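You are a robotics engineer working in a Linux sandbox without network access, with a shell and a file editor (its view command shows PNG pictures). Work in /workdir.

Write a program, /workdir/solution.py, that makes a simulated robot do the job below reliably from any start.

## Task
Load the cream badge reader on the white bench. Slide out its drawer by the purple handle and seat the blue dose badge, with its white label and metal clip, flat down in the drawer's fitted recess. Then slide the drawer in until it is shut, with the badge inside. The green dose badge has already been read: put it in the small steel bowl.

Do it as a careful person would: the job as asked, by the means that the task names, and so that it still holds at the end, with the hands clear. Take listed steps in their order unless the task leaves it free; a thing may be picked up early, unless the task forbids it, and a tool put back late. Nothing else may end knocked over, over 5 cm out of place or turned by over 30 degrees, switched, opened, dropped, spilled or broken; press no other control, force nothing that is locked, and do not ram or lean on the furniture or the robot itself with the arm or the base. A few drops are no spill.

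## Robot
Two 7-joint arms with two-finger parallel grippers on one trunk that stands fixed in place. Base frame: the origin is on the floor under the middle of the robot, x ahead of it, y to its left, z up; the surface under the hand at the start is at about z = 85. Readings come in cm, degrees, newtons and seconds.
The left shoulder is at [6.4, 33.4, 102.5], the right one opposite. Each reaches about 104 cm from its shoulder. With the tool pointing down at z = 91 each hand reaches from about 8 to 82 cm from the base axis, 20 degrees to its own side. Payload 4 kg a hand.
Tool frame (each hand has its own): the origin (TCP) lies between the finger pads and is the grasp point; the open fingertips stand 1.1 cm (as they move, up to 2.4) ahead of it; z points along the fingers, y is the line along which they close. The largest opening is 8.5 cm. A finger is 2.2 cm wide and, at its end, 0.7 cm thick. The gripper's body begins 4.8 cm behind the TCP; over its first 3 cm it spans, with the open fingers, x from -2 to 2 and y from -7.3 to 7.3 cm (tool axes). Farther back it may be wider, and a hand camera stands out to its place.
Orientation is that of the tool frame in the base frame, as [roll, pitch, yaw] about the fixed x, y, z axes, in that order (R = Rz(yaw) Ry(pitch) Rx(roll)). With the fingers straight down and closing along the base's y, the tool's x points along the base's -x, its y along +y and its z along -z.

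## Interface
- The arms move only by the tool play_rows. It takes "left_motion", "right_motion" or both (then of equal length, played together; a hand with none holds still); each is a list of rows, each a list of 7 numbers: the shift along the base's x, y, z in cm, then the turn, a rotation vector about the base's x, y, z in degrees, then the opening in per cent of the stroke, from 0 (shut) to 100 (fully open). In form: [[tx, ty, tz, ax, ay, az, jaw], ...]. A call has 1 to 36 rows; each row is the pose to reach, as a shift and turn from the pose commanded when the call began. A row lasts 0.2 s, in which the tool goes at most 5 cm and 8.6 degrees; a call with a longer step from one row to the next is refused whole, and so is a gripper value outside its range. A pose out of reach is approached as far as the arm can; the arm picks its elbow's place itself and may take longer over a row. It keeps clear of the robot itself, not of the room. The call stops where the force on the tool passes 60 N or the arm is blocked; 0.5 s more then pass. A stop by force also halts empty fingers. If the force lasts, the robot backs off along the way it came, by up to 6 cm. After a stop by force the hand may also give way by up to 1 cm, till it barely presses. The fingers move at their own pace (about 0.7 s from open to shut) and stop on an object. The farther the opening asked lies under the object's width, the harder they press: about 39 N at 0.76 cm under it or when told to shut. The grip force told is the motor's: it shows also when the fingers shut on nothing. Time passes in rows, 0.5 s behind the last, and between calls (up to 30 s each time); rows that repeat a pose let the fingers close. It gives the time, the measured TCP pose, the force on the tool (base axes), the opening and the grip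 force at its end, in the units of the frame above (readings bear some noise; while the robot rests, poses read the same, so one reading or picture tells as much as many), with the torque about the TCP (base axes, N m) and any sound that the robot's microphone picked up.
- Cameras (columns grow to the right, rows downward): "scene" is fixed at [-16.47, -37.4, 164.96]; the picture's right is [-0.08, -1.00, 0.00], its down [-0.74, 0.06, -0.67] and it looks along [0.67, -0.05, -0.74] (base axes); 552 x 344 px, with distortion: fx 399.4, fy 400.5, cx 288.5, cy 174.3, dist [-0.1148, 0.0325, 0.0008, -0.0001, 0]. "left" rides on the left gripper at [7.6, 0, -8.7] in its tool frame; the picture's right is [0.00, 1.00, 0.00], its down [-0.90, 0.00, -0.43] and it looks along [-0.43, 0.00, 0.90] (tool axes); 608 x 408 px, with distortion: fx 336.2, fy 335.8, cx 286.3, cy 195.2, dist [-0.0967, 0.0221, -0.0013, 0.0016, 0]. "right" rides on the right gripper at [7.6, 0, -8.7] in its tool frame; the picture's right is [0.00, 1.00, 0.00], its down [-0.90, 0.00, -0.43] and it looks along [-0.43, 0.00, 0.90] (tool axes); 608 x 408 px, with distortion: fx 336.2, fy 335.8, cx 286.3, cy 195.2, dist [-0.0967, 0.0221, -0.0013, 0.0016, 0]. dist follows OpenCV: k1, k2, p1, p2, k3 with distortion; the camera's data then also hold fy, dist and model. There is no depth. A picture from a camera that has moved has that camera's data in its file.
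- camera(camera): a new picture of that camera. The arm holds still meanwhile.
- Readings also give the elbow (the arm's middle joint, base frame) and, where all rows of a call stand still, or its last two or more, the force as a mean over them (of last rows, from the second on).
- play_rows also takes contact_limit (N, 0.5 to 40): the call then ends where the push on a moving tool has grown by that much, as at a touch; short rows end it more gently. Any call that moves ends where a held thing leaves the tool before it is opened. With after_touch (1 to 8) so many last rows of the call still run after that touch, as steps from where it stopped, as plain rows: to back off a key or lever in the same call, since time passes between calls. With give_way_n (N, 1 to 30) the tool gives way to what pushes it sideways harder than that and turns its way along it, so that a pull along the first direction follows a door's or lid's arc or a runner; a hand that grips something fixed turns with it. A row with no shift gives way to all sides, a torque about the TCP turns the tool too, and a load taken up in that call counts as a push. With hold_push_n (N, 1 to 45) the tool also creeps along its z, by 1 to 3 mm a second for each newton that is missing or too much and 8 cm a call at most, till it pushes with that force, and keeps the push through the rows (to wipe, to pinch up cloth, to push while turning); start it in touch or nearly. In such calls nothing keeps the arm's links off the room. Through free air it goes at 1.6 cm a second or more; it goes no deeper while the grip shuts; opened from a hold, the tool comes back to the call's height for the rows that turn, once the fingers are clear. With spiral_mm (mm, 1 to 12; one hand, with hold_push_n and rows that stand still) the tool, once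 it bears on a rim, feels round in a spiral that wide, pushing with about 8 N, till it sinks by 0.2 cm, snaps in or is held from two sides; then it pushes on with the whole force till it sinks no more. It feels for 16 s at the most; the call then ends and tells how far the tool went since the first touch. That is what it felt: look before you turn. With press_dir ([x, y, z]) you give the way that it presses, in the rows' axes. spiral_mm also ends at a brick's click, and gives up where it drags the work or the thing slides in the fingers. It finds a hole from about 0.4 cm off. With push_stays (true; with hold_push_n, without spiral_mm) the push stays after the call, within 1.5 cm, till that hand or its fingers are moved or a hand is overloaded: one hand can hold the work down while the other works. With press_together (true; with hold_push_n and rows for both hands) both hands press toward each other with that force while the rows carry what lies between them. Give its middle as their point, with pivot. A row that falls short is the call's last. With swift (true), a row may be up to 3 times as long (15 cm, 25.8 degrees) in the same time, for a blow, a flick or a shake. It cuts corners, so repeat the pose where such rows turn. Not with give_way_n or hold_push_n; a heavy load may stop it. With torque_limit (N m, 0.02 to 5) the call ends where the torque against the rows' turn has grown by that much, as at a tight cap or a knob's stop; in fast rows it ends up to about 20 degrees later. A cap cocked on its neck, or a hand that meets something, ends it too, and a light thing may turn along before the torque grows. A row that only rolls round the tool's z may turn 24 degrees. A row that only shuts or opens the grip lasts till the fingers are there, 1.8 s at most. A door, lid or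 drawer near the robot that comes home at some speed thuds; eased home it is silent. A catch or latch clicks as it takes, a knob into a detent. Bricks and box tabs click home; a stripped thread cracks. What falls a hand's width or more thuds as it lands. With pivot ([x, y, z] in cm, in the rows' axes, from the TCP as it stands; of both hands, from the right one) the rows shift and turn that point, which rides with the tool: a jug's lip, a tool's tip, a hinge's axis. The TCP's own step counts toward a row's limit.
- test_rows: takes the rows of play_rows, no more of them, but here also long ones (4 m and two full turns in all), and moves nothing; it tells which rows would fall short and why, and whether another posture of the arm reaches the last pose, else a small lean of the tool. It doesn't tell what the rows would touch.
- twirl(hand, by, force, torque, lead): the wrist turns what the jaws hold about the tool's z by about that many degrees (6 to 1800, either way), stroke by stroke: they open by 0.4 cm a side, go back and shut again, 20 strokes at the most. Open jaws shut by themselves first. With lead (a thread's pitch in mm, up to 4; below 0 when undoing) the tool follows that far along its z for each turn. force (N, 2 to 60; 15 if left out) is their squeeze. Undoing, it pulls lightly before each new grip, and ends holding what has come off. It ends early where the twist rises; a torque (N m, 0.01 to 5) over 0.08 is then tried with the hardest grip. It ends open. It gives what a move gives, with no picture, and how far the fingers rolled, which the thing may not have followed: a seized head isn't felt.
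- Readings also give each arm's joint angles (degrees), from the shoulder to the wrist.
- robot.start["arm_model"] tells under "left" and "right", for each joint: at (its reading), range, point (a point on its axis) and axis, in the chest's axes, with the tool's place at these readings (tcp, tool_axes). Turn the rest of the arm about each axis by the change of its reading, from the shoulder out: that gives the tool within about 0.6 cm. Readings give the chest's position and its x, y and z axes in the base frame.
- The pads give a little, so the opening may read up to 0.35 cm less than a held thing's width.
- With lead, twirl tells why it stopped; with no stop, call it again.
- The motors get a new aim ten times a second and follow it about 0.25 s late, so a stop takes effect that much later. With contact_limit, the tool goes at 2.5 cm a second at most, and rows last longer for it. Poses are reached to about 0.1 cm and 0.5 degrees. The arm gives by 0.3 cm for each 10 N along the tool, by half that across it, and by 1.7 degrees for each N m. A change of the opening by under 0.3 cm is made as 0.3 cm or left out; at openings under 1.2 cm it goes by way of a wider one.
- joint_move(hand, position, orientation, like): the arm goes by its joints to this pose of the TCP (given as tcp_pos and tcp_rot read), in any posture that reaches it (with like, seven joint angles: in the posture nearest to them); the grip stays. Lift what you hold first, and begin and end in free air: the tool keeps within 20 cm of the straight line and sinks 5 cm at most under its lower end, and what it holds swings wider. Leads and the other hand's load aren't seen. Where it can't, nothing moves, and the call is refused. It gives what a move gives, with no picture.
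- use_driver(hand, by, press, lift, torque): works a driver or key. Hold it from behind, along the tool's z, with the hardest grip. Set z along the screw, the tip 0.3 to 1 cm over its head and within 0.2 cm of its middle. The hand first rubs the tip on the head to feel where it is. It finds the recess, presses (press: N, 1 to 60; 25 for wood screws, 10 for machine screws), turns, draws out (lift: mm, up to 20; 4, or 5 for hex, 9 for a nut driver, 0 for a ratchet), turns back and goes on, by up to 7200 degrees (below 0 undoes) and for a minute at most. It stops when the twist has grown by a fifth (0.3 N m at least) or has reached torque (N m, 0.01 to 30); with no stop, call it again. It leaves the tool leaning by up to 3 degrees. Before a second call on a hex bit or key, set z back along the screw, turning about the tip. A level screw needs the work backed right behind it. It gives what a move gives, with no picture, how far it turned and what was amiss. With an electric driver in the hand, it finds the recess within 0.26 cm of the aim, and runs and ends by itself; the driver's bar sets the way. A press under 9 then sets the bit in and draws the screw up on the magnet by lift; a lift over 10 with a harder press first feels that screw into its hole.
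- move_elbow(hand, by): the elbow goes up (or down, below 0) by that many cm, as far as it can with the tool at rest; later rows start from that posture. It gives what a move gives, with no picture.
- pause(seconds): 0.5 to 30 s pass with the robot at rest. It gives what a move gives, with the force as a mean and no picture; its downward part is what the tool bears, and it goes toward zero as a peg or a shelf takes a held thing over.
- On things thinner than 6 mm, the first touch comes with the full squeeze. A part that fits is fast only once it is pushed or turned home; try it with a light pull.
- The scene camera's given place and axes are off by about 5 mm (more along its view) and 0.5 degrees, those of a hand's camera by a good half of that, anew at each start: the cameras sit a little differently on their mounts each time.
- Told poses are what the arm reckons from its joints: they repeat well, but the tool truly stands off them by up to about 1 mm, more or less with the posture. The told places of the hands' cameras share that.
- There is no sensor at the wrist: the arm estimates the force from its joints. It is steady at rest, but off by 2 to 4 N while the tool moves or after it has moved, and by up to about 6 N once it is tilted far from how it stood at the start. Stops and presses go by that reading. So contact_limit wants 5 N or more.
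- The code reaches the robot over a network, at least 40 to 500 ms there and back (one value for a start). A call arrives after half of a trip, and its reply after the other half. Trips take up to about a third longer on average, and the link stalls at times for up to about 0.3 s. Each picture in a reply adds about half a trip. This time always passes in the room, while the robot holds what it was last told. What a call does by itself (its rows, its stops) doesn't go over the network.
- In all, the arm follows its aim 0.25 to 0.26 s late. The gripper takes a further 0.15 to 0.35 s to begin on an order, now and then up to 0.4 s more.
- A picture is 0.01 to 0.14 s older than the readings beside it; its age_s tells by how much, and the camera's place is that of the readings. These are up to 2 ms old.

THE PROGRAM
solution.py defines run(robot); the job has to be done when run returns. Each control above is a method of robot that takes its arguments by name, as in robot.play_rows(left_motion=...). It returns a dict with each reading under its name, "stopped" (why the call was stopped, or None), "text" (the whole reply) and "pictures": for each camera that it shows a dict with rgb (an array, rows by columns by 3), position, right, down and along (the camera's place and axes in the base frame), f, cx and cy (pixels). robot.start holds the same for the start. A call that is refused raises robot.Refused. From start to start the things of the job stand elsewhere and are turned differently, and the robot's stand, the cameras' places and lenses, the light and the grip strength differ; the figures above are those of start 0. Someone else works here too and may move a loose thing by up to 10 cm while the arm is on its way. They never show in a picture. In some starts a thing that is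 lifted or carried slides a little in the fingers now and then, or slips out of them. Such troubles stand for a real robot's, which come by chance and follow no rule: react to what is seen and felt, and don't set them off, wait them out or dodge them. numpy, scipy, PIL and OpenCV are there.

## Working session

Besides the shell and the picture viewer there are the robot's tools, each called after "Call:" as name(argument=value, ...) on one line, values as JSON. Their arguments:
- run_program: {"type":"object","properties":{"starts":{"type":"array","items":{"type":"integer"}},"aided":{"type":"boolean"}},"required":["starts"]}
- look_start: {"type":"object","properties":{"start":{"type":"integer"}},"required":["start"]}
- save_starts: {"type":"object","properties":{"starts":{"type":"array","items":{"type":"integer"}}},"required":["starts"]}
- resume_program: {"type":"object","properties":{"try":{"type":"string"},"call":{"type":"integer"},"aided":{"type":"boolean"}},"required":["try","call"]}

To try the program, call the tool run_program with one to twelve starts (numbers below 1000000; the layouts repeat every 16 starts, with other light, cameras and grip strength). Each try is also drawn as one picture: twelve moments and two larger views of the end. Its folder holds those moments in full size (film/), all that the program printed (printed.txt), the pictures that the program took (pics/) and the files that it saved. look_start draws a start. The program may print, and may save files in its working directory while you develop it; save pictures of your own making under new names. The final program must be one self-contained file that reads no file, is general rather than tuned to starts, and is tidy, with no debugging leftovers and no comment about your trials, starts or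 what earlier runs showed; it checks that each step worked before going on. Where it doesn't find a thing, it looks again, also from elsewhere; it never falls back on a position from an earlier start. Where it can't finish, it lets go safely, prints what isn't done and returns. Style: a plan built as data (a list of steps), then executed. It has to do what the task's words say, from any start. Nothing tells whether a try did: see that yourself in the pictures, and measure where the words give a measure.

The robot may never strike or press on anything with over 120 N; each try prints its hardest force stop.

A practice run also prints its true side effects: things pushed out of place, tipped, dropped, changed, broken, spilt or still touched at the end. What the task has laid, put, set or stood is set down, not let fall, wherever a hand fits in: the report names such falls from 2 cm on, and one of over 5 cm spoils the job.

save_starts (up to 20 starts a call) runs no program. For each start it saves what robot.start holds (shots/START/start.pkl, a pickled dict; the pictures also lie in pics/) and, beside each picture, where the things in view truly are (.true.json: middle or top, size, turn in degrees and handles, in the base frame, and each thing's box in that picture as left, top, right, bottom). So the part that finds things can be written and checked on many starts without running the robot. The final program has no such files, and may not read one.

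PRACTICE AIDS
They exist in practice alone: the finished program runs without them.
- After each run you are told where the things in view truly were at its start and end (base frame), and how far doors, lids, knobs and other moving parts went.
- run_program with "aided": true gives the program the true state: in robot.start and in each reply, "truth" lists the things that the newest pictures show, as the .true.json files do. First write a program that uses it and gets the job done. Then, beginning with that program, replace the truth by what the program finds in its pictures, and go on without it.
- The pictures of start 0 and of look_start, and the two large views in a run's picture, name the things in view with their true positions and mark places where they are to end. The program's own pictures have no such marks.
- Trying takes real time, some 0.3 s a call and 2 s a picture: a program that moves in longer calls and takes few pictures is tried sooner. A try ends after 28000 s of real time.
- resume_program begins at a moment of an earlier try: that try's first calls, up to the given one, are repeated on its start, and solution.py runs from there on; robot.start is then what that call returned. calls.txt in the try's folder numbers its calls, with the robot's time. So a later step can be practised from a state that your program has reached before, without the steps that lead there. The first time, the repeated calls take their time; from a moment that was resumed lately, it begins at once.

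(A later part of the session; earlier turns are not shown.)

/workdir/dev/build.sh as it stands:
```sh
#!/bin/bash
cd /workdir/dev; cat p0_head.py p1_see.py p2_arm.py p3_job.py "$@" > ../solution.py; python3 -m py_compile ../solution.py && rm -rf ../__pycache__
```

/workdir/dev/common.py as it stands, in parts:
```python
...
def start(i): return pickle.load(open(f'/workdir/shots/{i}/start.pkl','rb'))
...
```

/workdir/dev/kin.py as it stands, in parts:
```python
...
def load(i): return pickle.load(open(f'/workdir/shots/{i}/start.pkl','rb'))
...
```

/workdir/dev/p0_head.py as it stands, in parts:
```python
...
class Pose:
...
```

View /workdir/runs/006_start0/film.png

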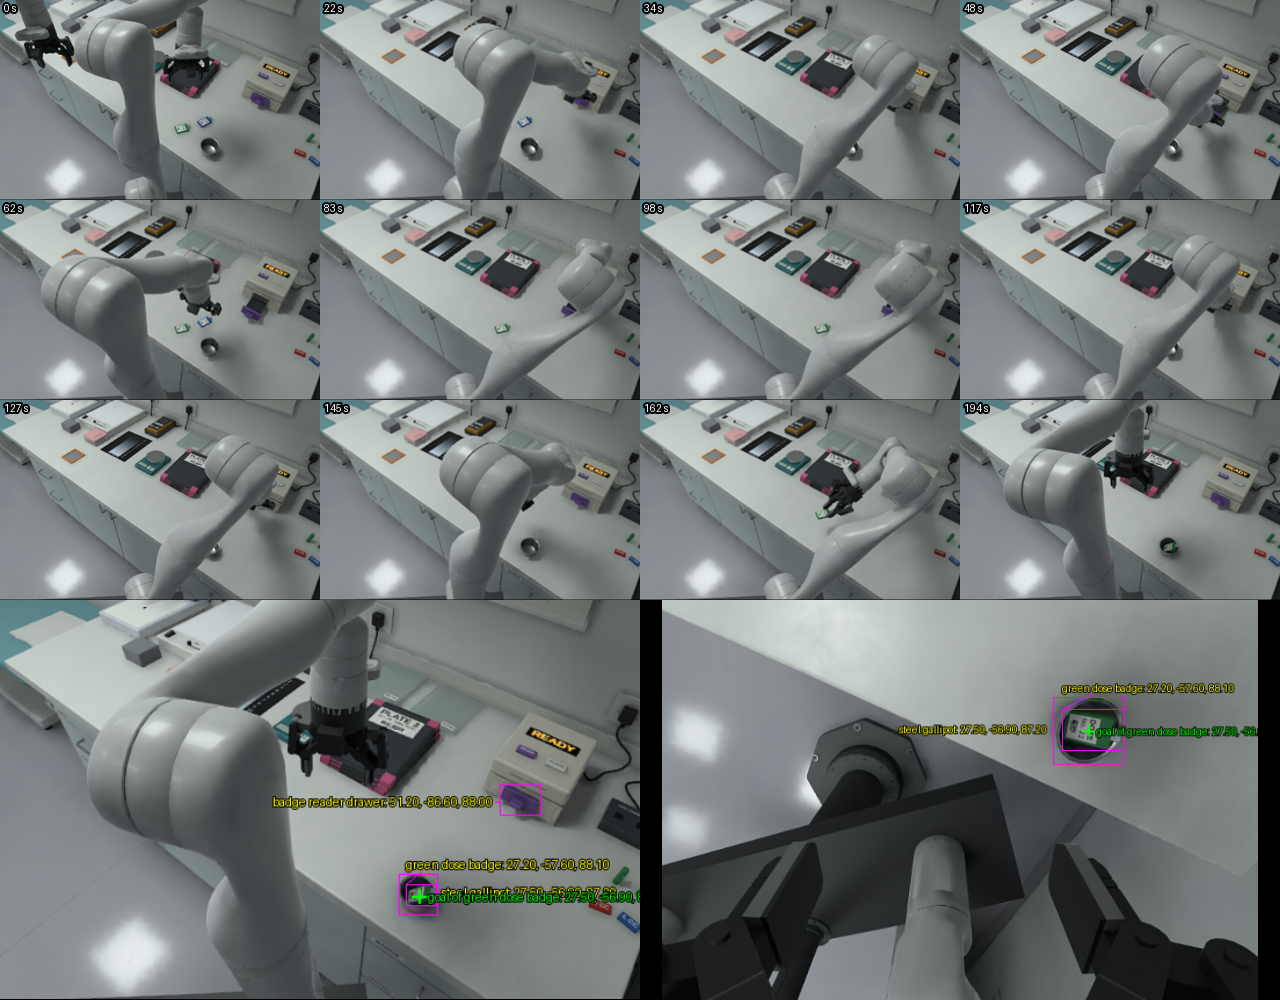

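```bash
cd /workdir; sed -n '28,92p' runs/006_start0/printed.txt | sed -e 's/_run_code\///; s/q \[[^]]*\]//' | cut -c1-250
```

```text
25 camera {'camera': 'right'} inspect/look_at/look [('badge ', [43.9, -80.0, 88.0], None, None, 9.8), ('steel ', [27.3, -57.2, 87.2], 27.0, 0, None)]
      flat_badge -> None 
27 r look_at/travel/follow t 56.5 [17.19, -91.74, 101.44] [-179.9, -25.2, -78.9] F [1.0, 0.3, 0.6] w 8.5 0.0   
28 camera {'camera': 'right'} inspect/look_at/look [('badge ', [43.9, -80.0, 88.0], None, None, 9.8), ('steel ', [27.3, -57.2, 87.2], 27.0, 0, None)]
      flat_badge -> None 
30 r look_at/travel/follow t 62.0 [36.07, -54.07, 101.38] [179.6, -24.8, -35.2] F [0.0, -0.6, 0.3] w 8.5 0.1   
31 camera {'camera': 'right'} inspect/look_at/look [('badge ', [43.9, -80.0, 88.0], None, None, 9.8), ('blue d', [41.4, -58.5, 85.4], -154.0, 0, None), ('green ', [38.6, -48.5, 85.4], -167.0, 0, None), ('steel ', [27.3, -57.2, 87.2], 27.0, 0, None)]
      flat_badge -> Pose([ 41.28 -58.13  85.45],[  0.    0.  -63.8]) 
      search -> Pose([ 41.28 -58.13  85.45],[  0.    0.  -63.8]) 
      bowls_in -> [Pose([ 27.71 -57.19  89.4 ],[0. 0. 0.]) m=0.33, Pose([ 38.  -43.7  89.4],[0. 0. 0.]) m=0.07, Pose([ 20.2 -60.1  89.4],[0. 0. 0.]) m=0.07] 
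33 r pick_up/travel/follow t 66.0 [41.21, -57.95, 101.0] [-179.6, -25.0, -63.8] F [0.8, -0.9, 0.0] w 8.5 0.1   
34 r pick_up/travel/follow t 68.3 [41.14, -57.85, 92.74] [179.8, -24.7, -63.7] F [-0.7, -0.4, -1.6] w 8.5 0.1   
35 camera {'camera': 'right'} seat_blue/pick_up/look [('badge ', [43.9, -80.0, 88.0], None, None, 9.8), ('blue d', [41.4, -58.5, 85.4], -154.0, 0, None), ('green ', [38.6, -48.5, 85.4], -167.0, 0, None), ('steel ', [27.3, -57.2, 87.2], 27.0, 0, None)
      flat_badge -> Pose([ 41.24 -58.14  85.45],[  0.    0.  -63.6]) 
36 r seat_blue/pick_up/follow t 70.5 [41.06, -57.91, 90.15] [179.9, -25.3, -63.7] F [-0.1, -2.0, 1.1] w 4.91 0.1   
37 r seat_blue/pick_up/creep t 73.3 [41.12, -57.88, 87.7] [-179.8, -24.8, -63.8] F [-0.2, -0.3, -0.2] w 4.91 0.1   
38 r seat_blue/pick_up/grip t 75.1 [41.13, -57.87, 87.72] [-179.8, -24.8, -63.8] F [-0.1, -0.3, -0.1] w 3.59 30.3   
39 r seat_blue/pick_up/follow t 77.1 [41.18, -57.87, 94.73] [-179.8, -24.8, -63.8] F [-0.6, 0.8, -1.5] w 3.59 30.2   
40 r seat_blue/follow t 79.8 [34.97, -71.76, 94.63] [179.9, -25.5, -42.7] F [0.1, 0.5, -0.5] w 3.59 30.4   
41 camera {'camera': 'right'} seat_blue/look [('badge ', [43.9, -80.0, 88.0], None, None, 9.8), ('blue d', [35.5, -72.3, 92.4], -133.0, 1, None), ('green ', [38.6, -48.5, 85.4], -167.0, 0, None), ('steel ', [27.3, -57.2, 87.2], 27.0, 0, None)]
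      measure_drawer -> Pose([ 40.46 -76.8   88.6 ],[  0.    0.  -42.6]) 
      in_hand -> Pose([-0.76 -0.    2.23],[180.  -20.2   0. ]) expected Pose([-0.69  0.    2.15],[180. -25.  -0.])
42 r seat_blue/follow t 83.1 [45.42, -81.38, 94.81] [179.8, -20.0, -42.2] F [0.8, -1.4, -1.5] w 3.59 30.5   
43 r seat_blue/follow t 84.7 [45.45, -81.36, 92.34] [-179.9, -19.7, -42.4] F [1.0, -0.3, 0.3] w 3.59 30.2   
44 camera {'camera': 'right'} seat_blue/look [('badge ', [43.9, -80.0, 88.0], None, None, 9.8), ('blue d', [45.8, -81.7, 89.8], -132.0, 6, None), ('steel ', [27.3, -57.2, 87.2], 27.0, 0, None)]
      in_hand -> Pose([-0.69  0.    2.18],[180.  -21.6   0. ]) expected Pose([-0.76 -0.    2.23],[180.  -20.2   0. ])
45 r seat_blue/follow t 86.9 [45.3, -81.28, 91.7] [179.8, -21.6, -42.8] F [-0.3, -1.0, -0.2] w 3.59 30.2   
46 r seat_blue/set_down/creep t 90.8 [45.49, -81.45, 90.45] [179.9, -22.2, -42.3] F [0.1, 0.0, -0.1] w 3.59 29.9  stopped in row 15 (right hand): the force on the tool changed by as much as was asked; the commanded pose now  
47 r set_down/release/grip t 92.6 [45.5, -81.45, 90.45] [179.9, -22.2, -42.3] F [0.4, -0.1, -0.8] w 4.1 0.0   
48 r set_down/release/creep t 95.4 [45.48, -81.43, 95.44] [179.9, -22.2, -42.3] F [-0.3, 0.1, -0.1] w 4.1 0.0   
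49 r set_down/release/grip t 97.6 [45.48, -81.42, 95.41] [179.9, -22.2, -42.3] F [-0.2, 0.3, -0.2] w 8.46 0.0   
50 camera {'camera': 'right'} is_seated/look [('badge ', [44.0, -80.1, 88.0], None, None, 9.67), ('blue d', [45.9, -81.9, 87.9], -132.0, 0, None), ('steel ', [27.3, -57.2, 87.2], 27.0, 0, None)]
      is_seated -> True 
52 r take_handle/travel/follow t 100.5 [45.56, -81.44, 101.02] [179.9, -22.2, -42.3] F [0.6, -0.3, -0.9] w 8.46 0.2   
53 r take_handle/travel/follow t 102.9 [37.11, -73.8, 100.95] [-180.0, -40.0, -42.8] F [-0.2, -0.2, -0.4] w 8.46 0.1   
54 r take_handle/travel/follow t 105.0 [37.22, -73.8, 93.67] [-179.9, -39.9, -42.2] F [-0.8, -0.5, 0.9] w 8.46 0.0   
55 camera {'camera': 'right'} slide_in/take_handle/look [('badge ', [44.0, -80.1, 88.0], None, None, 9.67), ('blue d', [45.9, -81.9, 87.9], -132.0, 0, None), ('steel ', [27.3, -57.2, 87.2], 27.0, 0, None)]
      measure_drawer -> Pose([ 40.56 -76.92  88.6 ],[  0.    0.  -42.7]) 
56 r slide_in/take_handle/follow t 107.2 [38.21, -74.78, 92.13] [-179.9, -39.9, -42.7] F [1.2, -0.4, -0.6] w 4.6 0.1   
57 r slide_in/take_handle/creep t 109.8 [39.7, -76.08, 89.82] [180.0, -39.9, -42.7] F [0.6, -0.2, -0.6] w 4.6 0.1   
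58 r slide_in/take_handle/grip t 111.6 [39.68, -76.05, 89.85] [179.7, -40.2, -42.7] F [-1.0, -1.1, 2.7] w 2.81 38.3   
59 r slide_in/creep t 116.6 [46.04, -81.91, 89.85] [179.8, -40.1, -42.7] F [1.0, 2.2, -0.3] w 2.81 38.9   
60 r slide_in/creep t 120.5 [46.84, -82.62, 89.86] [179.9, -39.9, -42.6] F [-0.8, 2.4, 1.9] w 2.81 38.4  stopped in row 14 (right hand): the force on the tool changed by as much as was asked; the commanded pose now  {'heard': 'click'}
61 r slide_in/leave_handle/grip t 122.3 [46.84, -82.62, 89.86] [179.8, -39.9, -42.6] F [-0.7, 0.6, 0.0] w 4.64 0.0   
62 r slide_in/leave_handle/follow t 124.1 [44.47, -80.49, 93.67] [179.8, -39.9, -42.6] F [-0.8, -0.7, 0.0] w 4.64 0.1   
63 r slide_in/leave_handle/grip t 126.3 [44.47, -80.46, 93.63] [179.8, -39.9, -42.6] F [-0.7, -0.7, -1.0] w 8.5 0.0   
64 camera {'camera': 'right'} slide_in/leave_handle/look [('badge ', [51.2, -86.6, 88.0], None, None, 0.0), ('steel ', [27.3, -57.2, 87.2], 27.0, 0, None)]
      measure_drawer -> Pose([ 47.73 -83.44  88.6 ],[  0.    0.  -42.7]) 
      is_shut -> True 
65 camera {'camera': 'scene'} places/outlooks/scene [('badge ', [51.2, -86.6, 88.0], None, None, 0.0), ('steel ', [27.3, -57.2, 87.2], 27.0, 0, None)]
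      bowls_in -> [Pose([87.6  31.79 89.4 ],[0. 0. 0.]) m=0.30, Pose([ 45.88 -89.15  89.4 ],[0. 0. 0.]) m=0.25, Pose([ 94.05 -12.24  89.4 ],[0. 0. 0.]) m=0.24] 
      bowls_in -> [Pose([ 27.79 -57.1   89.4 ],[0. 0. 0.]) m=0.88, Pose([ 84.05 -64.29  89.4 ],[0. 0. 0.]) m=0.26, Pose([112.59  43.76  89.4 ],[0. 0. 0.]) m=0.25] 
67 r look_at/travel/follow t 130.7 [44.48, -80.45, 101.06] [179.9, -39.9, -42.7] F [0.6, -0.5, -0.8] w 8.5 0.0   
68 r look_at/travel/follow t 134.8 [25.57, -54.51, 105.5] [179.9, -12.3, -47.8] F [1.5, -1.1, -0.3] w 8.5 0.2   
69 camera {'camera': 'right'} inspect/look_at/look [('green ', [38.6, -48.5, 85.4], -167.0, 0, None), ('steel ', [27.3, -57.2, 87.2], 27.0, 0, None)]
      bowls_in -> [Pose([ 27.5  -57.28  89.4 ],[0. 0. 0.]) m=0.90, Pose([ 29.97 -39.73  89.4 ],[0. 0. 0.]) m=0.08, Pose([ 11.01 -60.39  89.4 ],[0. 0. 0.]) m=0.08] 
      search -> Pose([ 27.5  -57.28  89.4 ],[0. 0. 0.]) 
70 camera {'camera': 'scene'} places/outlooks/scene [('badge ', [51.2, -86.6, 88.0], None, None, 0.0), ('green ', [38.6, -48.5, 85.4], -167.0, 0, None), ('steel ', [27.3, -57.2, 87.2], 27.0, 0, None)]
72 r look_at/travel/follow t 139.1 [36.19, -46.68, 102.63] [179.7, -11.7, -24.6] F [1.2, -0.2, -0.8] w 8.5 0.0   
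73 camera {'camera': 'right'} inspect/look_at/look [('badge ', [51.2, -86.6, 88.0], None, None, 0.0), ('green ', [38.6, -48.5, 85.4], -167.0, 0, None), ('steel ', [27.3, -57.2, 87.2], 27.0, 0, None)]
      flat_badge -> Pose([ 38.59 -48.04  85.45],[  0.    0.  -77.8]) 
      search -> Pose([ 38.59 -48.04  85.45],[  0.    0.  -77.8]) 
      bowls_in -> [Pose([ 27.83 -56.99  89.4 ],[0. 0. 0.]) m=0.50, Pose([ 31.78 -37.85  89.4 ],[0. 0. 0.]) m=0.11, Pose([ 16.11 -55.84  89.4 ],[0. 0. 0.]) m=0.05] 
75 r pick_up/travel/follow t 144.7 [37.63, -48.69, 101.8] [-180.0, -28.3, 38.9] F [1.9, 1.0, 0.3] w 8.5 0.1   
76 r pick_up/travel/follow t 148.9 [39.13, -50.63, 101.03] [179.8, -44.9, 102.5] F [2.5, -0.3, -1.6] w 8.5 0.1   
```

```bash
cd /workdir; cat > dev/p9_debug.py <<'E'


# ---- dev only
import traceback, time as _time, builtins as _b
_log=open('log.txt','w')
def _p(*a):
    _b.print(*a,file=_log); _log.flush()
def print(*a):
    _b.print(*a); _p('!!!',*a)
class _Spy:
    def __init__(s, robot):
        s._r=robot; s.start=robot.start; s.Refused=robot.Refused; s.n=0
    def __getattr__(s,name):
        f=getattr(s._r,name)
        def g(**kw):
            s.n+=1
            who=[x.name for x in traceback.extract_stack()[:-1] if x.name not in('g','play','carry_out','run','_run','<module>','w','_run_code','follow','look','travel')][-2:]
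            try: r=f(**kw)
            except s._r.Refused as e:
                _p(s.n,name,who,'REFUSED',e); raise
            h='left' if 'left_motion' in kw or kw.get('hand')=='left' else 'right'
            if name in('play_rows','joint_move'):
                st=r['stopped'] or ''
                st='TOUCH' if 'as much as was asked' in st else st[:140]
                _p(s.n,h[0],'/'.join(who),'t',r['time'],r[h+'_tcp_pos'],r[h+'_tcp_rot'],'F',r[h+'_contact_force'],'w',r[h+'_width'],r[h+'_grip_force'],'q',[int(x) for x in r[h+'_joint angles']],'elbow',r[h+'_elbow'],st,r.get('heard') or '')
            elif name=='test_rows':
                if 'short' in r['text']: _p(s.n,'test','/'.join(who),r['text'][:200])
            else:
                _p(s.n,name,*kw.values(),'/'.join(who),*[(t['name'][:5],t['centre'],t.get('yaw'),t.get('tilt')) if t.get('now') is None else ('drawer',t['now']) for t in r.get('truth',[]) or [] if 'dose' in t['name'] or 'galli' in t['name'] or 'reader drawer' in t['name']])
            return r
        return g
def _show(x):
    if isinstance(x,Pose): return f'Pose({x.p.round(2)},{Rotation.from_matrix(x.R).as_euler("xyz",degrees=True).round(1)})'
    if isinstance(x,Sighting): return f'{_show(x.pose)} m={x.match:.2f}'
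    if isinstance(x,(list,tuple)): return '['+', '.join(_show(y) for y in x[:2])+']'
    return str(x)
def _wrap(owner,name):
    f=getattr(owner,name) if owner else globals()[name]
    def w(*a,**k):
        r=f(*a,**k); _p('     ',name,'->',_show(r)); return r
    if owner: setattr(owner,name,w)
    else: globals()[name]=w
for _n in 'measure_drawer flat_badge in_hand is_seated is_in_bowl is_out is_shut search lying_badge locate_badge rim_in'.split():
    if hasattr(Job,_n): _wrap(Job,_n)
for _n in 'mount_error'.split(): _wrap(None,_n)
_run=run
def run(robot):
    _run(_Spy(robot))
E
dev/build.sh p9_debug.py
cat > dev/lg.sh <<'E'
#!/bin/bash
# lg.sh run from to
sed -n "${2:-1},${3:-9999}p" /workdir/runs/$1/log.txt | sed -e 's/q \[[^]]*\]//; s/elbow \[[^]]*\]//; s/, /,/g; s/  */ /g' | cut -c1-${4:-210}
E
chmod +x dev/lg.sh
```

```text
(no output)
```

Call:
run_program(starts=[1,2,3,4,5,6], aided=true)

```text
start 1: the program ran to its end; ended at 171 s after 89 calls; force stops 0; side effects: none; picture: runs/007_start1/film.png
truly, at the start (base frame, cm): badge reader drawer middle [39.9, -90.1, 88.0], slid to 0.0 (shut 0.0, open 10.0); blue dose badge middle [22.6, -60.9, 85.4], turned -67.0 degrees; green dose badge middle [19.3, -51.4, 85.4], turned -68.0 degrees; steel gallipot middle [53.0, -38.2, 87.2], turned 120.0 degrees; thin aluminium filter middle [91.7, -0.6, 85.3], turned -49.0 degrees
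truly, at the end (base frame, cm): badge reader drawer middle [39.9, -90.1, 88.0], slid to 0.0 (shut 0.0, open 10.0); green dose badge middle [53.0, -37.9, 88.1], turned -9.0 degrees; steel gallipot middle [52.9, -38.6, 87.2], turned 124.0 degrees; gauge zero key middle [68.8, -43.3, 87.4], slid to -0.0 (shut 0.0, open 0.3); third plate cassette middle [63.6, -62.5, 88.7], turned -135.0 degrees
truly, parts that move: badge reader drawer slides from 0 (shut) to 100 (open) mm: 0 at the start, 0 to 98.2 on the way, 0 at the end; badge read key slides from 0 (shut) to 3 (open) mm: -0 at the start, -0 to -0 on the way, -0 at the end; badge clear key slides from 0 (shut) to 3 (open) mm: -0 at the start, -0 to -0 on the way, -0 at the end; gauge zero key slides from 0 (shut) to 3 (open) mm: -0 at the start, -0 to -0 on the way, -0 at the end; gauge power key slides from 0 (shut) to 3 (open) mm: -0 at the start, -0 to -0 on the way, -0 at the end
All done.

start 2: the program ran to its end; ended at 269 s after 117 calls; force stops 0; side effects: none; picture: runs/007_start2/film.png
truly, at the start (base frame, cm): badge reader drawer middle [93.5, -24.7, 88.0], slid to 0.0 (shut 0.0, open 10.0); blue dose badge middle [64.3, -18.1, 85.4], turned -14.0 degrees; green dose badge middle [60.3, 0.9, 85.4], turned 141.0 degrees; steel gallipot middle [53.6, 32.2, 87.2], turned -113.0 degrees; gauge zero key middle [73.7, 26.7, 87.4], slid to -0.0 (shut 0.0, open 0.3); gauge power key middle [73.5, 29.0, 87.4], slid to -0.0 (shut 0.0, open 0.3)
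truly, at the end (base frame, cm): badge reader drawer middle [93.5, -24.7, 88.0], slid to 0.0 (shut 0.0, open 10.0); green dose badge middle [53.3, 32.1, 88.1], turned 151.0 degrees; steel gallipot middle [53.7, 32.7, 87.2], turned -117.0 degrees
truly, parts that move: badge reader drawer slides from 0 (shut) to 100 (open) mm: 0 at the start, 0 to 98.1 on the way, 0 at the end; gauge zero key slides from 0 (shut) to 3 (open) mm: -0 at the start, -0 to -0 on the way, -0 at the end; gauge power key slides from 0 (shut) to 3 (open) mm: -0 at the start, -0 to -0 on the way, -0 at the end; badge read key slides from 0 (shut) to 3 (open) mm: -0 at the start, -0 to -0 on the way, -0 at the end; badge clear key slides from 0 (shut) to 3 (open) mm: -0 at the start, -0 to -0 on the way, -0 at the end; badge drawer slides from 0 (shut) to 540 (open) mm: 0 at the start, 0 to 0 on the way, 0 at the end
seat the blue badge: the badge met something before it was down
All done.

start 3: the program ran to its end; ended at 191 s after 89 calls; force stops 0; side effects: none; picture: runs/007_start3/film.png
truly, at the start (base frame, cm): badge reader drawer middle [41.7, -91.9, 88.0], slid to 0.0 (shut 0.0, open 10.0); blue dose badge middle [29.1, -67.9, 85.4], turned 2.0 degrees; badge reader bay top [43.4, -93.8, 87.5], turned -138.0 degrees; green dose badge middle [35.5, -46.6, 85.4], turned 126.0 degrees; steel gallipot middle [49.3, -33.7, 87.2], turned 61.0 degrees
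truly, at the end (base frame, cm): badge reader drawer middle [41.7, -91.9, 88.0], slid to 0.0 (shut 0.0, open 10.0); green dose badge middle [48.9, -33.9, 88.2], turned 118.0 degrees; steel gallipot middle [49.7, -33.4, 87.2], turned 63.0 degrees
truly, parts that move: badge reader drawer slides from 0 (shut) to 100 (open) mm: 0 at the start, 0 to 98 on the way, 0 at the end; badge read key slides from 0 (shut) to 3 (open) mm: -0 at the start, -0 to -0 on the way, -0 at the end; badge clear key slides from 0 (shut) to 3 (open) mm: -0 at the start, -0 to -0 on the way, -0 at the end; badge drawer slides from 0 (shut) to 540 (open) mm: 0 at the start, 0 to 0 on the way, 0 at the end; gauge zero key slides from 0 (shut) to 3 (open) mm: -0 at the start, -0 to -0 on the way, -0 at the end; gauge power key slides from 0 (shut) to 3 (open) mm: -0 at the start, -0 to -0 on the way, -0 at the end
All done.

start 4: the program ran to its end; ended at 262 s after 182 calls; force stops 0; side effects: none; picture: runs/007_start4/film.png
truly, at the start (base frame, cm): badge reader drawer middle [92.0, -36.0, 88.0], slid to 0.0 (shut 0.0, open 10.0); blue dose badge middle [64.2, -19.0, 85.4], turned -8.0 degrees; badge reader bay top [94.6, -36.1, 87.5], turned -93.0 degrees; green dose badge middle [58.8, -10.0, 85.4], turned 132.0 degrees; steel gallipot middle [58.9, 20.9, 87.2], turned -39.0 degrees
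truly, at the end (base frame, cm): badge reader drawer middle [82.6, -35.4, 88.0], slid to 9.43 (shut 0.0, open 10.0); blue dose badge middle [84.4, -35.3, 87.9], turned -93.0 degrees; badge reader bay top [85.2, -35.6, 87.5], turned -93.0 degrees; green dose badge middle [58.8, -10.0, 85.4], turned 132.0 degrees; steel gallipot middle [58.9, 20.9, 87.2], turned -39.0 degrees; badge read key middle [96.1, -32.7, 96.3], slid to -0.0 (shut 0.0, open 0.3); badge clear key middle [95.7, -39.7, 96.3], slid to -0.0 (shut 0.0, open 0.3); badge reader middle [100.8, -36.5, 90.5], turned -93.0 degrees; rechargeable cell middle [82.8, -53.7, 87.5], turned -3.0 degrees; right top view marker middle [74.9, -52.2, 85.3], turned -83.0 degrees; rechargeable cell middle [82.5, -58.7, 87.5], turned -3.0 degrees; left top view marker middle [74.5, -58.2, 85.3], turned -108.0 degrees; cell charger middle [99.0, -59.4, 86.5], turned -93.0 degrees; badge drawer middle [75.3, -44.0, 64.5], slid to 0.0 (shut 0.0, open 54.0); badge reader cord middle [116.1, -51.1, 88.6]; third plate cassette middle [89.0, 0.2, 88.7], turned -89.0 degrees
truly, parts that move: badge reader drawer slides from 0 (shut) to 100 (open) mm: 0 at the start, 0 to 98.8 on the way, 94.3 at the end; badge read key slides from 0 (shut) to 3 (open) mm: -0 at the start, -0 to -0 on the way, -0 at the end; badge clear key slides from 0 (shut) to 3 (open) mm: -0 at the start, -0 to -0 on the way, -0 at the end; badge drawer slides from 0 (shut) to 540 (open) mm: 0 at the start, 0 to 0 on the way, 0 at the end; gauge zero key slides from 0 (shut) to 3 (open) mm: -0 at the start, -0 to -0 on the way, -0 at the end; gauge power key slides from 0 (shut) to 3 (open) mm: -0 at the start, -0 to -0 on the way, -0 at the end
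seat the blue badge: the badge met something before it was down
seat the blue badge: the badge met something before it was down
seat the blue badge: the badge met something before it was down
seat the blue badge: the badge met something before it was down
letting go: the right arm fell short
seat the blue badge: the right arm fell short
seat the blue badge: the right arm fell short
seat the blue badge: the right arm fell short
find the bowl: the right arm fell short
find the bowl: the right arm fell short
take the hands clear: the right arm fell short
take the hands clear: the right arm fell short
Not done: seat the blue badge; slide the drawer in; find the bowl; put the green badge in the bowl; take the hands clear

start 5: the program ran to its end; ended at 185 s after 105 calls; force stops 0; side effects: none; picture: runs/007_start5/film.png
truly, at the start (base frame, cm): badge reader drawer middle [95.3, 46.6, 88.0], slid to 0.0 (shut 0.0, open 10.0); blue dose badge middle [69.2, 21.2, 85.4], turned -74.0 degrees; green dose badge middle [50.0, 28.7, 85.4], turned 102.0 degrees; steel gallipot middle [39.0, 56.0, 87.2], turned -176.0 degrees; gauge zero key middle [44.1, 66.7, 87.4], slid to -0.0 (shut 0.0, open 0.3); gauge power key middle [42.3, 68.2, 87.4], slid to -0.0 (shut 0.0, open 0.3)
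truly, at the end (base frame, cm): badge reader drawer middle [95.3, 46.6, 88.0], slid to 0.0 (shut 0.0, open 10.0); green dose badge middle [38.7, 55.9, 88.1], turned 95.0 degrees; steel gallipot middle [39.4, 56.0, 87.2], turned -175.0 degrees; gauge zero key middle [44.1, 66.7, 87.4], slid to -0.0 (shut 0.0, open 0.3); gauge power key middle [42.3, 68.2, 87.4], slid to -0.0 (shut 0.0, open 0.3); force gauge middle [44.2, 74.0, 87.0], turned -38.0 degrees
truly, parts that move: badge reader drawer slides from 0 (shut) to 100 (open) mm: 0 at the start, 0 to 98.9 on the way, 0 at the end; gauge zero key slides from 0 (shut) to 3 (open) mm: -0 at the start, -0 to -0 on the way, -0 at the end; gauge power key slides from 0 (shut) to 3 (open) mm: -0 at the start, -0 to -0 on the way, -0 at the end; badge read key slides from 0 (shut) to 3 (open) mm: -0 at the start, -0 to -0 on the way, -0 at the end; badge clear key slides from 0 (shut) to 3 (open) mm: -0 at the start, -0 to -0 on the way, -0 at the end; badge drawer slides from 0 (shut) to 540 (open) mm: 0 at the start, 0 to 0 on the way, 0 at the end
seat the blue badge: stopped in row 10 (left hand): the held thing left the tool; the commanded pose is now the measured one
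All done.

start 6: the program ran to its end; ended at 195 s after 98 calls; force stops 0; side effects: none; picture: runs/007_start6/film.png
truly, at the start (base frame, cm): badge reader drawer middle [93.5, -36.8, 88.0], slid to 0.0 (shut 0.0, open 10.0); blue dose badge middle [59.9, -26.0, 85.4], turned -99.0 degrees; green dose badge middle [57.5, -19.0, 85.4], turned 103.0 degrees; steel gallipot middle [57.3, 8.1, 87.2], turned 171.0 degrees; right top view marker middle [72.0, -56.6, 85.3], turned -83.0 degrees; left top view marker middle [71.6, -62.6, 85.3], turned -108.0 degrees; gauge zero key middle [80.5, 16.6, 87.4], slid to -0.0 (shut 0.0, open 0.3); gauge power key middle [80.7, 18.9, 87.4], slid to -0.0 (shut 0.0, open 0.3)
truly, at the end (base frame, cm): badge reader drawer middle [93.5, -36.8, 88.0], slid to 0.0 (shut 0.0, open 10.0); green dose badge middle [57.2, 8.6, 88.2], turned 8.0 degrees; steel gallipot middle [57.4, 7.7, 87.2], turned 172.0 degrees
truly, parts that move: badge reader drawer slides from 0 (shut) to 100 (open) mm: 0 at the start, 0 to 97.7 on the way, 0 at the end; gauge zero key slides from 0 (shut) to 3 (open) mm: -0 at the start, -0 to -0 on the way, -0 at the end; gauge power key slides from 0 (shut) to 3 (open) mm: -0 at the start, -0 to -0 on the way, -0 at the end; badge clear key slides from 0 (shut) to 3 (open) mm: -0 at the start, -0 to -0 on the way, -0 at the end; badge read key slides from 0 (shut) to 3 (open) mm: -0 at the start, -0 to -0 on the way, -0 at the end; badge drawer slides from 0 (shut) to 540 (open) mm: 0 at the start, 0 to 0 on the way, 0 at the end
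All done.
```

```bash
cd /workdir; dev/lg.sh 007_start4 | grep -n -v -E "mount_error" | sed -n '22,62p' | cut -d: -f2-
```

```text
21 camera scene outlooks/scene ('drawer',9.88) ('blue ',[64.2,-19.0,85.4],-8.0,0) ('green',[58.8,-10.0,85.4],132.0,0) ('steel',[58.9,20.9,87.2],-39.0,0)
23 r inspect/look_at t 49.4 [73.6,-35.03,101.02] [179.4,-33.1,-3.5] F [0.0,-2.2,0.7] w 8.52 0.1 
24 r inspect/look_at t 52.4 [56.21,-21.81,101.38] [179.9,-25.2,12.2] F [0.4,-0.6,1.2] w 8.52 0.0 
25 camera right inspect/look_at ('drawer',9.88) ('blue ',[64.2,-19.0,85.4],-8.0,0) ('green',[58.8,-10.0,85.4],132.0,0) ('steel',[58.9,20.9,87.2],-39.0,0)
 flat_badge -> Pose([ 64.26 -19.58 85.45],[ 0. 0. 81.7])
 search -> Pose([ 64.26 -19.58 85.45],[ 0. 0. 81.7])
27 r seat_blue/pick_up t 57.7 [64.17,-20.04,100.98] [-179.9,-29.9,81.6] F [-0.2,2.4,0.5] w 8.52 0.0 
28 r seat_blue/pick_up t 59.8 [64.21,-20.13,92.68] [-179.9,-29.9,81.6] F [-2.1,0.4,1.0] w 8.52 0.0 
29 camera right seat_blue/pick_up ('drawer',9.88) ('blue ',[64.2,-19.0,85.4],-8.0,0) ('green',[58.8,-10.0,85.4],132.0,0) ('steel',[58.9,20.9,87.2],-39.0,0)
 flat_badge -> Pose([ 64.2 -19.58 85.45],[ 0. 0. 81.6])
30 r seat_blue/pick_up t 61.6 [64.17,-20.07,90.24] [179.6,-30.0,82.2] F [-1.4,3.1,2.4] w 4.92 0.2 
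31 r pick_up/creep t 64.2 [64.08,-20.03,87.63] [179.9,-29.9,81.7] F [-1.5,-1.7,1.6] w 4.92 0.1 
32 r pick_up/grip t 65.9 [64.08,-20.03,87.64] [179.9,-30.0,81.7] F [-1.5,-1.7,1.7] w 3.6 22.3 
33 r seat_blue/pick_up t 67.8 [64.1,-20.08,94.68] [179.8,-29.9,81.7] F [-0.9,-1.6,1.7] w 3.6 22.5 
34 r _run_module_as_main/seat_blue t 72.8 [69.83,-34.75,94.65] [-179.9,-30.1,-3.6] F [-1.2,0.3,-0.8] w 3.6 22.8 
35 camera right _run_module_as_main/seat_blue ('drawer',9.88) ('blue ',[70.7,-34.6,92.4],-93.0,0) ('green',[58.8,-10.0,85.4],132.0,0) ('steel',[58.9,20.9,87.2],-39.0,0)
 measure_drawer -> Pose([ 77.47 -35.23 88.6 ],[ 0. 0. -3.7])
 in_hand -> Pose([-0.81 0. 2.2 ],[-180. -24.6 0. ])
36 r _run_module_as_main/seat_blue t 75.7 [84.04,-35.65,94.75] [-179.9,-24.7,-3.9] F [0.0,0.0,-2.1] w 3.6 22.5 
37 r _run_module_as_main/seat_blue t 77.2 [84.06,-35.67,92.27] [-179.8,-24.7,-3.9] F [0.4,-0.5,0.0] w 3.6 22.1 
38 camera right _run_module_as_main/seat_blue ('drawer',9.88) ('blue ',[84.7,-35.5,90.0],-93.0,5) ('green',[58.8,-10.0,85.4],132.0,0) ('steel',[58.9,20.9,87.2],-39.0,0)
 in_hand -> Pose([-0.46 -0. 1.64],[-180. -21.6 0. ])
39 r _run_module_as_main/seat_blue t 79.1 [84.09,-35.67,91.12] [179.8,-21.7,-3.4] F [-1.2,-0.2,0.1] w 3.6 22.1 
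40 r set_down/creep t 82.0 [84.22,-35.69,90.55] [179.9,-21.8,-3.6] F [-0.2,0.6,0.4] w 3.6 22.7 TOUCH 
!!! seat the blue badge: the badge met something before it was down
41 r _run_module_as_main/let_go t 84.1 [84.17,-35.61,98.96] [179.9,-21.3,-3.5] F [1.6,0.1,-0.5] w 3.6 22.6 
42 r _run_module_as_main/let_go t 89.2 [64.02,-20.11,94.64] [-179.8,-30.2,81.3] F [0.1,-0.3,-0.3] w 3.6 22.3 
43 r _run_module_as_main/let_go t 91.0 [64.1,-19.96,89.12] [179.8,-30.1,81.9] F [-0.4,0.4,2.9] w 3.6 22.3 
44 r let_go/creep t 93.9 [64.05,-20.02,87.7] [179.8,-30.0,81.9] F [-1.0,0.4,2.5] w 3.6 22.6 
45 r release/grip t 95.5 [64.05,-20.02,87.71] [179.8,-30.0,81.9] F [-1.0,0.4,2.4] w 4.08 0.1 
46 r release/creep t 98.2 [64.05,-20.02,92.73] [179.8,-30.0,81.9] F [-1.9,0.0,2.0] w 4.08 0.1 
47 r release/grip t 100.3 [64.05,-20.03,92.73] [179.8,-30.0,81.9] F [-1.9,0.0,2.1] w 8.52 0.1 
49 r inspect/look_at t 102.5 [64.08,-20.08,100.98] [179.8,-30.0,81.9] F [-1.2,1.1,0.5] w 8.52 0.1 
50 r inspect/look_at t 106.8 [57.4,-21.06,101.43] [-179.7,-24.7,12.9] F [-0.4,1.0,0.3] w 8.52 0.0 
51 camera right inspect/look_at ('drawer',9.76) ('blue ',[64.1,-19.0,85.4],-8.0,0) ('green',[58.8,-10.0,85.4],132.0,0) ('steel',[58.9,20.9,87.2],-39.0,0)
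 flat_badge -> Pose([ 64.15 -19.52 85.45],[ 0. 0. 82.3])
 search -> Pose([ 64.15 -19.52 85.45],[ 0. 0. 82.3])
53 r seat_blue/pick_up t 111.8 [63.98,-20.01,100.96] [179.9,-30.0,82.0] F [-1.3,1.5,1.8] w 8.52 0.1 
54 r seat_blue/pick_up t 113.9 [64.12,-20.05,92.64] [-179.9,-30.4,82.3] F [-1.2,1.1,1.2] w 8.52 0.0 
55 camera right seat_blue/pick_up ('drawer',9.76) ('blue ',[64.1,-19.0,85.4],-8.0,0) ('green',[58.8,-10.0,85.4],132.0,0) ('steel',[58.9,20.9,87.2],-39.0,0)
 flat_badge -> Pose([ 64.07 -19.53 85.45],[ 0. 0. 82.2])
```

```bash
cd /workdir; grep -E "in_hand|set_down|seat_blue \(|camera right seat_blue|camera left seat_blue|!!!|is_seated" runs/007_start2/log.txt | sed -e 's/q \[[^]]*\]//; s/elbow \[[^]]*\]//; s/, /,/g; s/  */ /g' | cut -c1-200 | head -24; echo; tail -25 runs/007_start4/log.txt | sed -e 's/, /,/g; s/  */ /g'| cut -c1-220 | head -8
```

```text
29 camera right seat_blue/pick_up ('drawer',9.81) ('blue ',[64.3,-18.1,85.4],-14.0,0) ('green',[60.3,0.9,85.4],141.0,0) ('steel',[53.6,32.2,87.2],-113.0,0)
35 camera right _run_module_as_main/seat_blue ('drawer',9.81) ('blue ',[72.3,-26.2,92.4],-85.0,1) ('green',[60.3,0.9,85.4],141.0,0) ('steel',[53.6,32.2,87.2],-113.0,0)
 in_hand -> Pose([-0.8 0. 2.4],[180. -24.6 -0. ])
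38 camera right _run_module_as_main/seat_blue ('drawer',9.81) ('blue ',[86.3,-25.2,90.1],-86.0,5) ('green',[60.3,0.9,85.4],141.0,0) ('steel',[53.6,32.2,87.2],-113.0,0)
 in_hand -> Pose([-0.48 -0. 1.86],[180. -22.3 -0. ])
40 r set_down/creep t 93.6 [85.5,-25.28,90.59] [-179.8,-22.4,4.3] F [1.6,0.6,1.5] w 3.59 21.6 TOUCH 
!!! seat the blue badge: the badge met something before it was down
55 camera right seat_blue/pick_up ('drawer',9.81) ('blue ',[64.3,-18.1,85.4],-14.0,0) ('green',[60.3,0.9,85.4],141.0,0) ('steel',[53.6,32.2,87.2],-113.0,0)
61 camera right _run_module_as_main/seat_blue ('drawer',9.81) ('blue ',[72.2,-26.1,92.4],-86.0,1) ('green',[60.3,0.9,85.4],141.0,0) ('steel',[53.6,32.2,87.2],-113.0,0)
 in_hand -> Pose([-0.76 0. 2.36],[-180. -24.7 0. ])
64 camera right _run_module_as_main/seat_blue ('drawer',9.81) ('blue ',[86.3,-25.2,90.1],-86.0,4) ('green',[60.3,0.9,85.4],141.0,0) ('steel',[53.6,32.2,87.2],-113.0,0)
 in_hand -> Pose([-0.45 0. 1.86],[-180. -23.5 0. ])
66 r set_down/creep t 157.3 [85.58,-25.26,90.18] [179.7,-24.0,4.1] F [-0.4,0.4,1.4] w 3.59 21.5 TOUCH 
70 camera right _run_module_as_main/is_seated ('drawer',9.69) ('blue ',[86.3,-25.2,87.9],-86.0,0) ('green',[60.3,0.9,85.4],141.0,0) ('steel',[53.6,32.2,87.2],-113.0,0)
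 is_seated -> True
 in_hand -> Pose([0.54 0. 3.41],[180. 47.9 180. ])
108 l set_down/creep t 250.5 [53.84,32.84,91.46] [-179.9,12.1,59.1] F [-0.6,1.3,1.6] w 3.59 21.7 TOUCH 
!!! All done.

162 test park/reaches right hand would fall short: row 1 (row 1: joint 1,4 at its end (1 is at the shoulder); short by 8.2 cm and 0.0 degrees; another posture of the arm reaches the last pose)
163 test park/reaches right hand would fall short: row 1 (row 1: joint 1,4 at its end (1 is at the shoulder); short by 8.2 cm and 0.0 degrees; another posture of the arm reaches the last pose)
164 test park/reaches right hand would fall short: row 1 (row 1: joint 1,4 at its end (1 is at the shoulder); short by 8.2 cm and 0.0 degrees; another posture of the arm reaches the last pose)
165 test park/reaches right hand would fall short: row 1 (row 1: joint 1,4 at its end (1 is at the shoulder); short by 8.2 cm and 0.0 degrees; another posture of the arm reaches the last pose)
166 test park/reaches right hand would fall short: row 1,2 (row 1: joint 1,4 at its end (1 is at the shoulder); short by 8.2 cm and 0.0 degrees; another posture of the arm reaches the last pose)
167 test park/reaches right hand would fall short: row 1,2 (row 1: joint 1,4 at its end (1 is at the shoulder); short by 8.2 cm and 0.0 degrees; another posture of the arm reaches the last pose)
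168 r park/unwind t 257.4 [84.4,-35.72,92.93] [-179.9,-14.6,-3.8] F [-2.5,-0.7,-1.5] w 8.48 0.0 q [175,-73,139,2,40,89,-1] elbow [46.31,-34.39,114.71] 
!!! find the bowl: the right arm fell short
```

```bash
cd /workdir; ls runs/007_start4/pics | grep png | head -14 | tr '\n' ' '; grep -E "^[0-9]+ r " runs/007_start4/log.txt | sed -E 's/^([0-9]+) r [^ ]* t [^ ]* (\[[^]]*\]) (\[[^]]*\]).* q (\[[^]]*\]) elbow (\[[^]]*\]).*/\1 \2 \3 \4 \5/; s/, /,/g' | awk 'NR%3==0' | head -42; cat dev/mont.py; python3 -c "
import pickle;s=pickle.load(open('shots/0/start.pkl','rb'));m=s['arm_model']['right'];print(m['range'],m['axis'][0],m['at']);m=s['arm_model']['left'];print(m['range'],m['axis'][0],m['at'])"
```

```text
000_left.png 000_right.png 000_scene.png 011_right.png 016_right.png 028_right.png 029_scene.png 034_right.png 039_right.png 047_right.png 050_right.png 067_right.png 072_right.png 080_right.png 9 [83.43,-35.47,101.07] [179.6,-34.9,-3.7] [160,-47,141,59,41,48,-22] [35.6,-41.81,131.11]
13 [86.17,-35.8,90.01] [179.8,-35.2,-3.9] [161,-57,143,61,50,38,-30] [39.8,-42.79,125.6]
16 [76.38,-35.25,90.11] [179.4,-33.2,-3.5] [156,-46,143,84,56,30,-42] [34.2,-43.58,131.9]
19 [73.67,-35.01,94.21] [179.4,-33.1,-3.5] [152,-40,139,88,53,33,-41] [30.91,-43.91,134.7]
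27 [64.17,-20.04,100.98] [-179.9,-29.9,81.6] [144,-60,95,69,38,76,49] [36.21,-53.01,123.91]
31 [64.08,-20.03,87.63] [179.9,-29.9,81.7] [142,-69,101,80,45,61,49] [38.0,-55.49,118.0]
34 [69.83,-34.75,94.65] [-179.9,-30.1,-3.6] [150,-36,138,92,47,34,-37] [28.5,-43.81,136.41]
39 [84.09,-35.67,91.12] [179.8,-21.7,-3.4] [163,-62,135,42,45,64,-17] [42.1,-42.0,122.22]
42 [64.02,-20.11,94.64] [-179.8,-30.2,81.3] [143,-62,100,75,38,67,50] [36.5,-54.2,122.2]
45 [64.05,-20.02,87.71] [179.8,-30.0,81.9] [143,-67,103,80,42,59,50] [37.8,-55.2,118.89]
49 [64.08,-20.08,100.98] [179.8,-30.0,81.9] [144,-58,97,69,35,74,51] [35.71,-52.71,125.0]
54 [64.12,-20.05,92.64] [-179.9,-30.4,82.3] [143,-65,100,76,39,66,51] [37.1,-54.59,120.81]
58 [64.06,-20.06,87.67] [179.9,-29.8,82.0] [143,-67,104,80,42,60,50] [37.8,-55.11,119.01]
62 [84.2,-35.58,94.83] [179.7,-24.7,-3.4] [164,-58,139,44,40,61,-16] [40.62,-41.22,125.01]
66 [84.36,-35.54,90.79] [-180.0,-18.3,-3.8] [167,-65,138,31,40,71,-12] [43.59,-39.71,120.2]
69 [64.05,-20.12,89.17] [179.8,-29.9,82.2] [143,-64,107,79,36,59,54] [37.18,-54.11,121.3]
72 [64.04,-20.09,92.67] [-179.8,-29.8,81.7] [143,-62,105,77,35,63,53] [36.6,-53.6,122.71]
76 [57.23,-21.04,101.35] [179.9,-24.9,13.3] [151,-21,127,101,28,42,-22] [19.71,-38.8,141.9]
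82 [64.01,-19.94,90.23] [179.9,-30.3,82.0] [143,-63,106,79,36,60,53] [37.0,-54.2,121.6]
85 [63.95,-20.09,94.66] [179.7,-29.8,82.1] [143,-60,104,76,34,65,53] [36.1,-53.39,123.8]
89 [84.27,-35.67,92.28] [-179.8,-23.8,-3.9] [163,-59,140,45,40,60,-17] [41.22,-41.4,123.88]
93 [84.16,-35.65,99.03] [-179.9,-20.8,-4.0] [168,-61,138,25,39,78,-9] [42.38,-38.5,122.89]
96 [63.9,-20.11,87.78] [179.7,-29.8,82.2] [143,-64,109,80,36,57,55] [37.3,-54.12,121.21]
99 [63.88,-20.09,92.7] [179.7,-29.8,82.2] [143,-61,106,77,34,62,54] [36.3,-53.5,123.31]
105 [63.89,-20.01,100.99] [180.0,-29.8,81.8] [144,-56,102,69,30,73,53] [35.08,-51.78,126.38]
109 [63.84,-20.05,87.64] [179.9,-29.7,81.9] [144,-64,109,81,36,57,54] [37.41,-54.1,121.0]
112 [69.92,-34.84,94.66] [179.8,-30.2,-3.3] [154,-35,145,92,40,32,-32] [28.32,-41.79,137.1]
117 [84.53,-35.56,91.03] [179.8,-14.6,-3.6] [172,-71,140,13,39,83,-5] [45.68,-36.3,116.08]
130 [84.42,-35.7,92.62] [-179.9,-14.5,-3.8] [175,-73,139,4,40,89,-1] [46.2,-34.71,114.78]
160 [84.42,-35.7,92.81] [-179.9,-14.5,-3.8] [175,-73,139,3,40,89,-1] [46.21,-34.51,114.79]
182 [84.39,-35.73,92.99] [-179.9,-14.6,-3.8] [175,-73,139,2,40,90,-1] [46.29,-34.31,114.72]
import sys,cv2,numpy as np,glob
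def mont(files,out,cols=2,gamma=1.0,scale=1.0):
    ims=[]
    for f in files:
        im=cv2.imread(f); im=cv2.resize(im,(int(608*scale),int(408*scale)),interpolation=cv2.INTER_AREA if scale<1 else cv2.INTER_CUBIC)
        im=(255*(im/255.)**gamma).astype(np.uint8)
        cv2.putText(im,'/'.join(f.split('/')[-3::2]),(5,15),0,.5,(0,0,255),1); ims.append(im)
    while len(ims)%cols: ims.append(np.zeros_like(ims[0]))
    cv2.imwrite(out,np.vstack([np.hstack(ims[i:i+cols]) for i in range(0,len(ims),cols)]))
if __name__=='__main__':
    mont(sys.argv[5:],sys.argv[1],int(sys.argv[2]),float(sys.argv[3]),float(sys.argv[4]))
[[-175.0, 175.0], [-126.0, 126.0], [-175.0, 175.0], [2.0, 145.0], [-175.0, 175.0], [-117.0, 117.0], [-175.0, 175.0]] [0.0, 0.0, 1.0] [13.45, 9.33, 45.57, 85.04, -6.61, 88.39, -148.2]
[[-175.0, 175.0], [-126.0, 126.0], [-175.0, 175.0], [2.0, 145.0], [-175.0, 175.0], [-117.0, 117.0], [-175.0, 175.0]] [0.0, 0.0, -1.0] [45.62, 38.26, 7.64, 28.13, -5.16, 113.8, 138.34]
```

```bash
cd /workdir; python3 dev/mont.py view/a.png 2 0.8 1.0 runs/007_start4/pics/047_right.png runs/007_start4/pics/050_right.png; grep -E "^[0-9]+ r " runs/007_start4/log.txt | sed -E 's/^([0-9]+) r [^ ]* t [^ ]* (\[[^]]*\]) (\[[^]]*\]).* q (\[[^]]*\]) elbow (\[[^]]*\]).*/\1 \2 \3 \4 \5/; s/, /,/g' | head -3; python3 - <<'E'
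import pickle,numpy as np
for i in range(16):
    s=pickle.load(open(f'/workdir/shots/{i}/start.pkl','rb'))
    print(i,[int(x) for x in s['left_joint angles']],[int(x) for x in s['right_joint angles']], np.round(s['left_tcp_pos']),np.round(s['right_tcp_pos']))
E
```

```text
5 [56.75,-30.46,109.71] [-179.8,-20.1,87.1] [138,-37,118,65,12,88,74] [25.81,-48.4,136.3]
6 [75.16,-35.49,102.99] [-179.7,-40.0,-6.5] [161,-30,155,85,31,29,-27] [26.7,-38.0,138.8]
9 [83.43,-35.47,101.07] [179.6,-34.9,-3.7] [160,-47,141,59,41,48,-22] [35.6,-41.81,131.11]
0 [45, 38, 7, 28, -5, 113, 138] [13, 9, 45, 85, -6, 88, -148] [ 46.  -5. 117.] [ 40. -48. 112.]
1 [34, 42, -1, 36, 1, 101, 144] [-22, -2, -3, 83, 0, 98, -160] [ 54.  -1. 109.] [ 34. -42. 118.]
2 [1, 19, -36, 80, 11, 84, 142] [126, -28, 75, 86, 28, 100, 132] [ 44.  14. 109.] [ 39. -25. 115.]
3 [47, 26, -7, 56, 3, 97, 126] [-13, 0, 17, 80, 0, 100, -149] [ 37.  -6. 113.] [ 33. -49. 119.]
4 [36, 12, -3, 66, 0, 100, 139] [122, -24, 76, 84, 24, 101, 137] [ 37.   7. 118.] [ 38. -26. 116.]
5 [1, 1, 12, 82, 0, 96, -168] [50, 26, 0, 53, 0, 100, 128] [ 38.  39. 117.] [ 37.   6. 115.]
6 [20, 22, -19, 72, 7, 86, 141] [26, 14, 61, 85, -12, 87, -145] [ 45.   8. 109.] [ 43. -46. 111.]
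7 [19, 35, -20, 52, 11, 94, 144] [-43, 27, -78, 80, 27, 92, 148] [ 54.   7. 109.] [ 45. -30. 111.]
8 [23, 35, -14, 45, 8, 99, 145] [61, 22, 90, 88, -22, 91, -151] [ 54.   6. 111.] [ 43. -33. 111.]
9 [44, 12, 5, 74, -1, 93, 140] [121, -21, 81, 90, 21, 92, 141] [ 37.   7. 114.] [ 39. -25. 113.]
10 [32, 25, -4, 54, 2, 101, 143] [121, -24, 76, 86, 24, 98, 137] [ 46.   5. 116.] [ 38. -26. 115.]
11 [21, 22, -18, 71, 6, 86, 141] [120, -36, 82, 84, 37, 98, 146] [ 45.   8. 109.] [ 45. -36. 111.]
12 [34, 43, -3, 35, 2, 101, 143] [43, 10, 67, 83, -10, 92, -156] [ 54.  -2. 109.] [ 42. -40. 114.]
13 [33, 41, -4, 37, 3, 100, 143] [-2, -1, 14, 79, 0, 102, -163] [ 54.  -1. 109.] [ 35. -42. 120.]
14 [36, 30, -7, 47, 4, 102, 137] [-121, -18, -82, 87, -18, 94, -141] [ 46.  -0. 114.] [ 37. -39. 114.]
15 [32, 25, -5, 53, 2, 101, 142] [-53, 26, -84, 81, 26, 95, 152] [ 46.   5. 116.] [ 43. -33. 113.]
```

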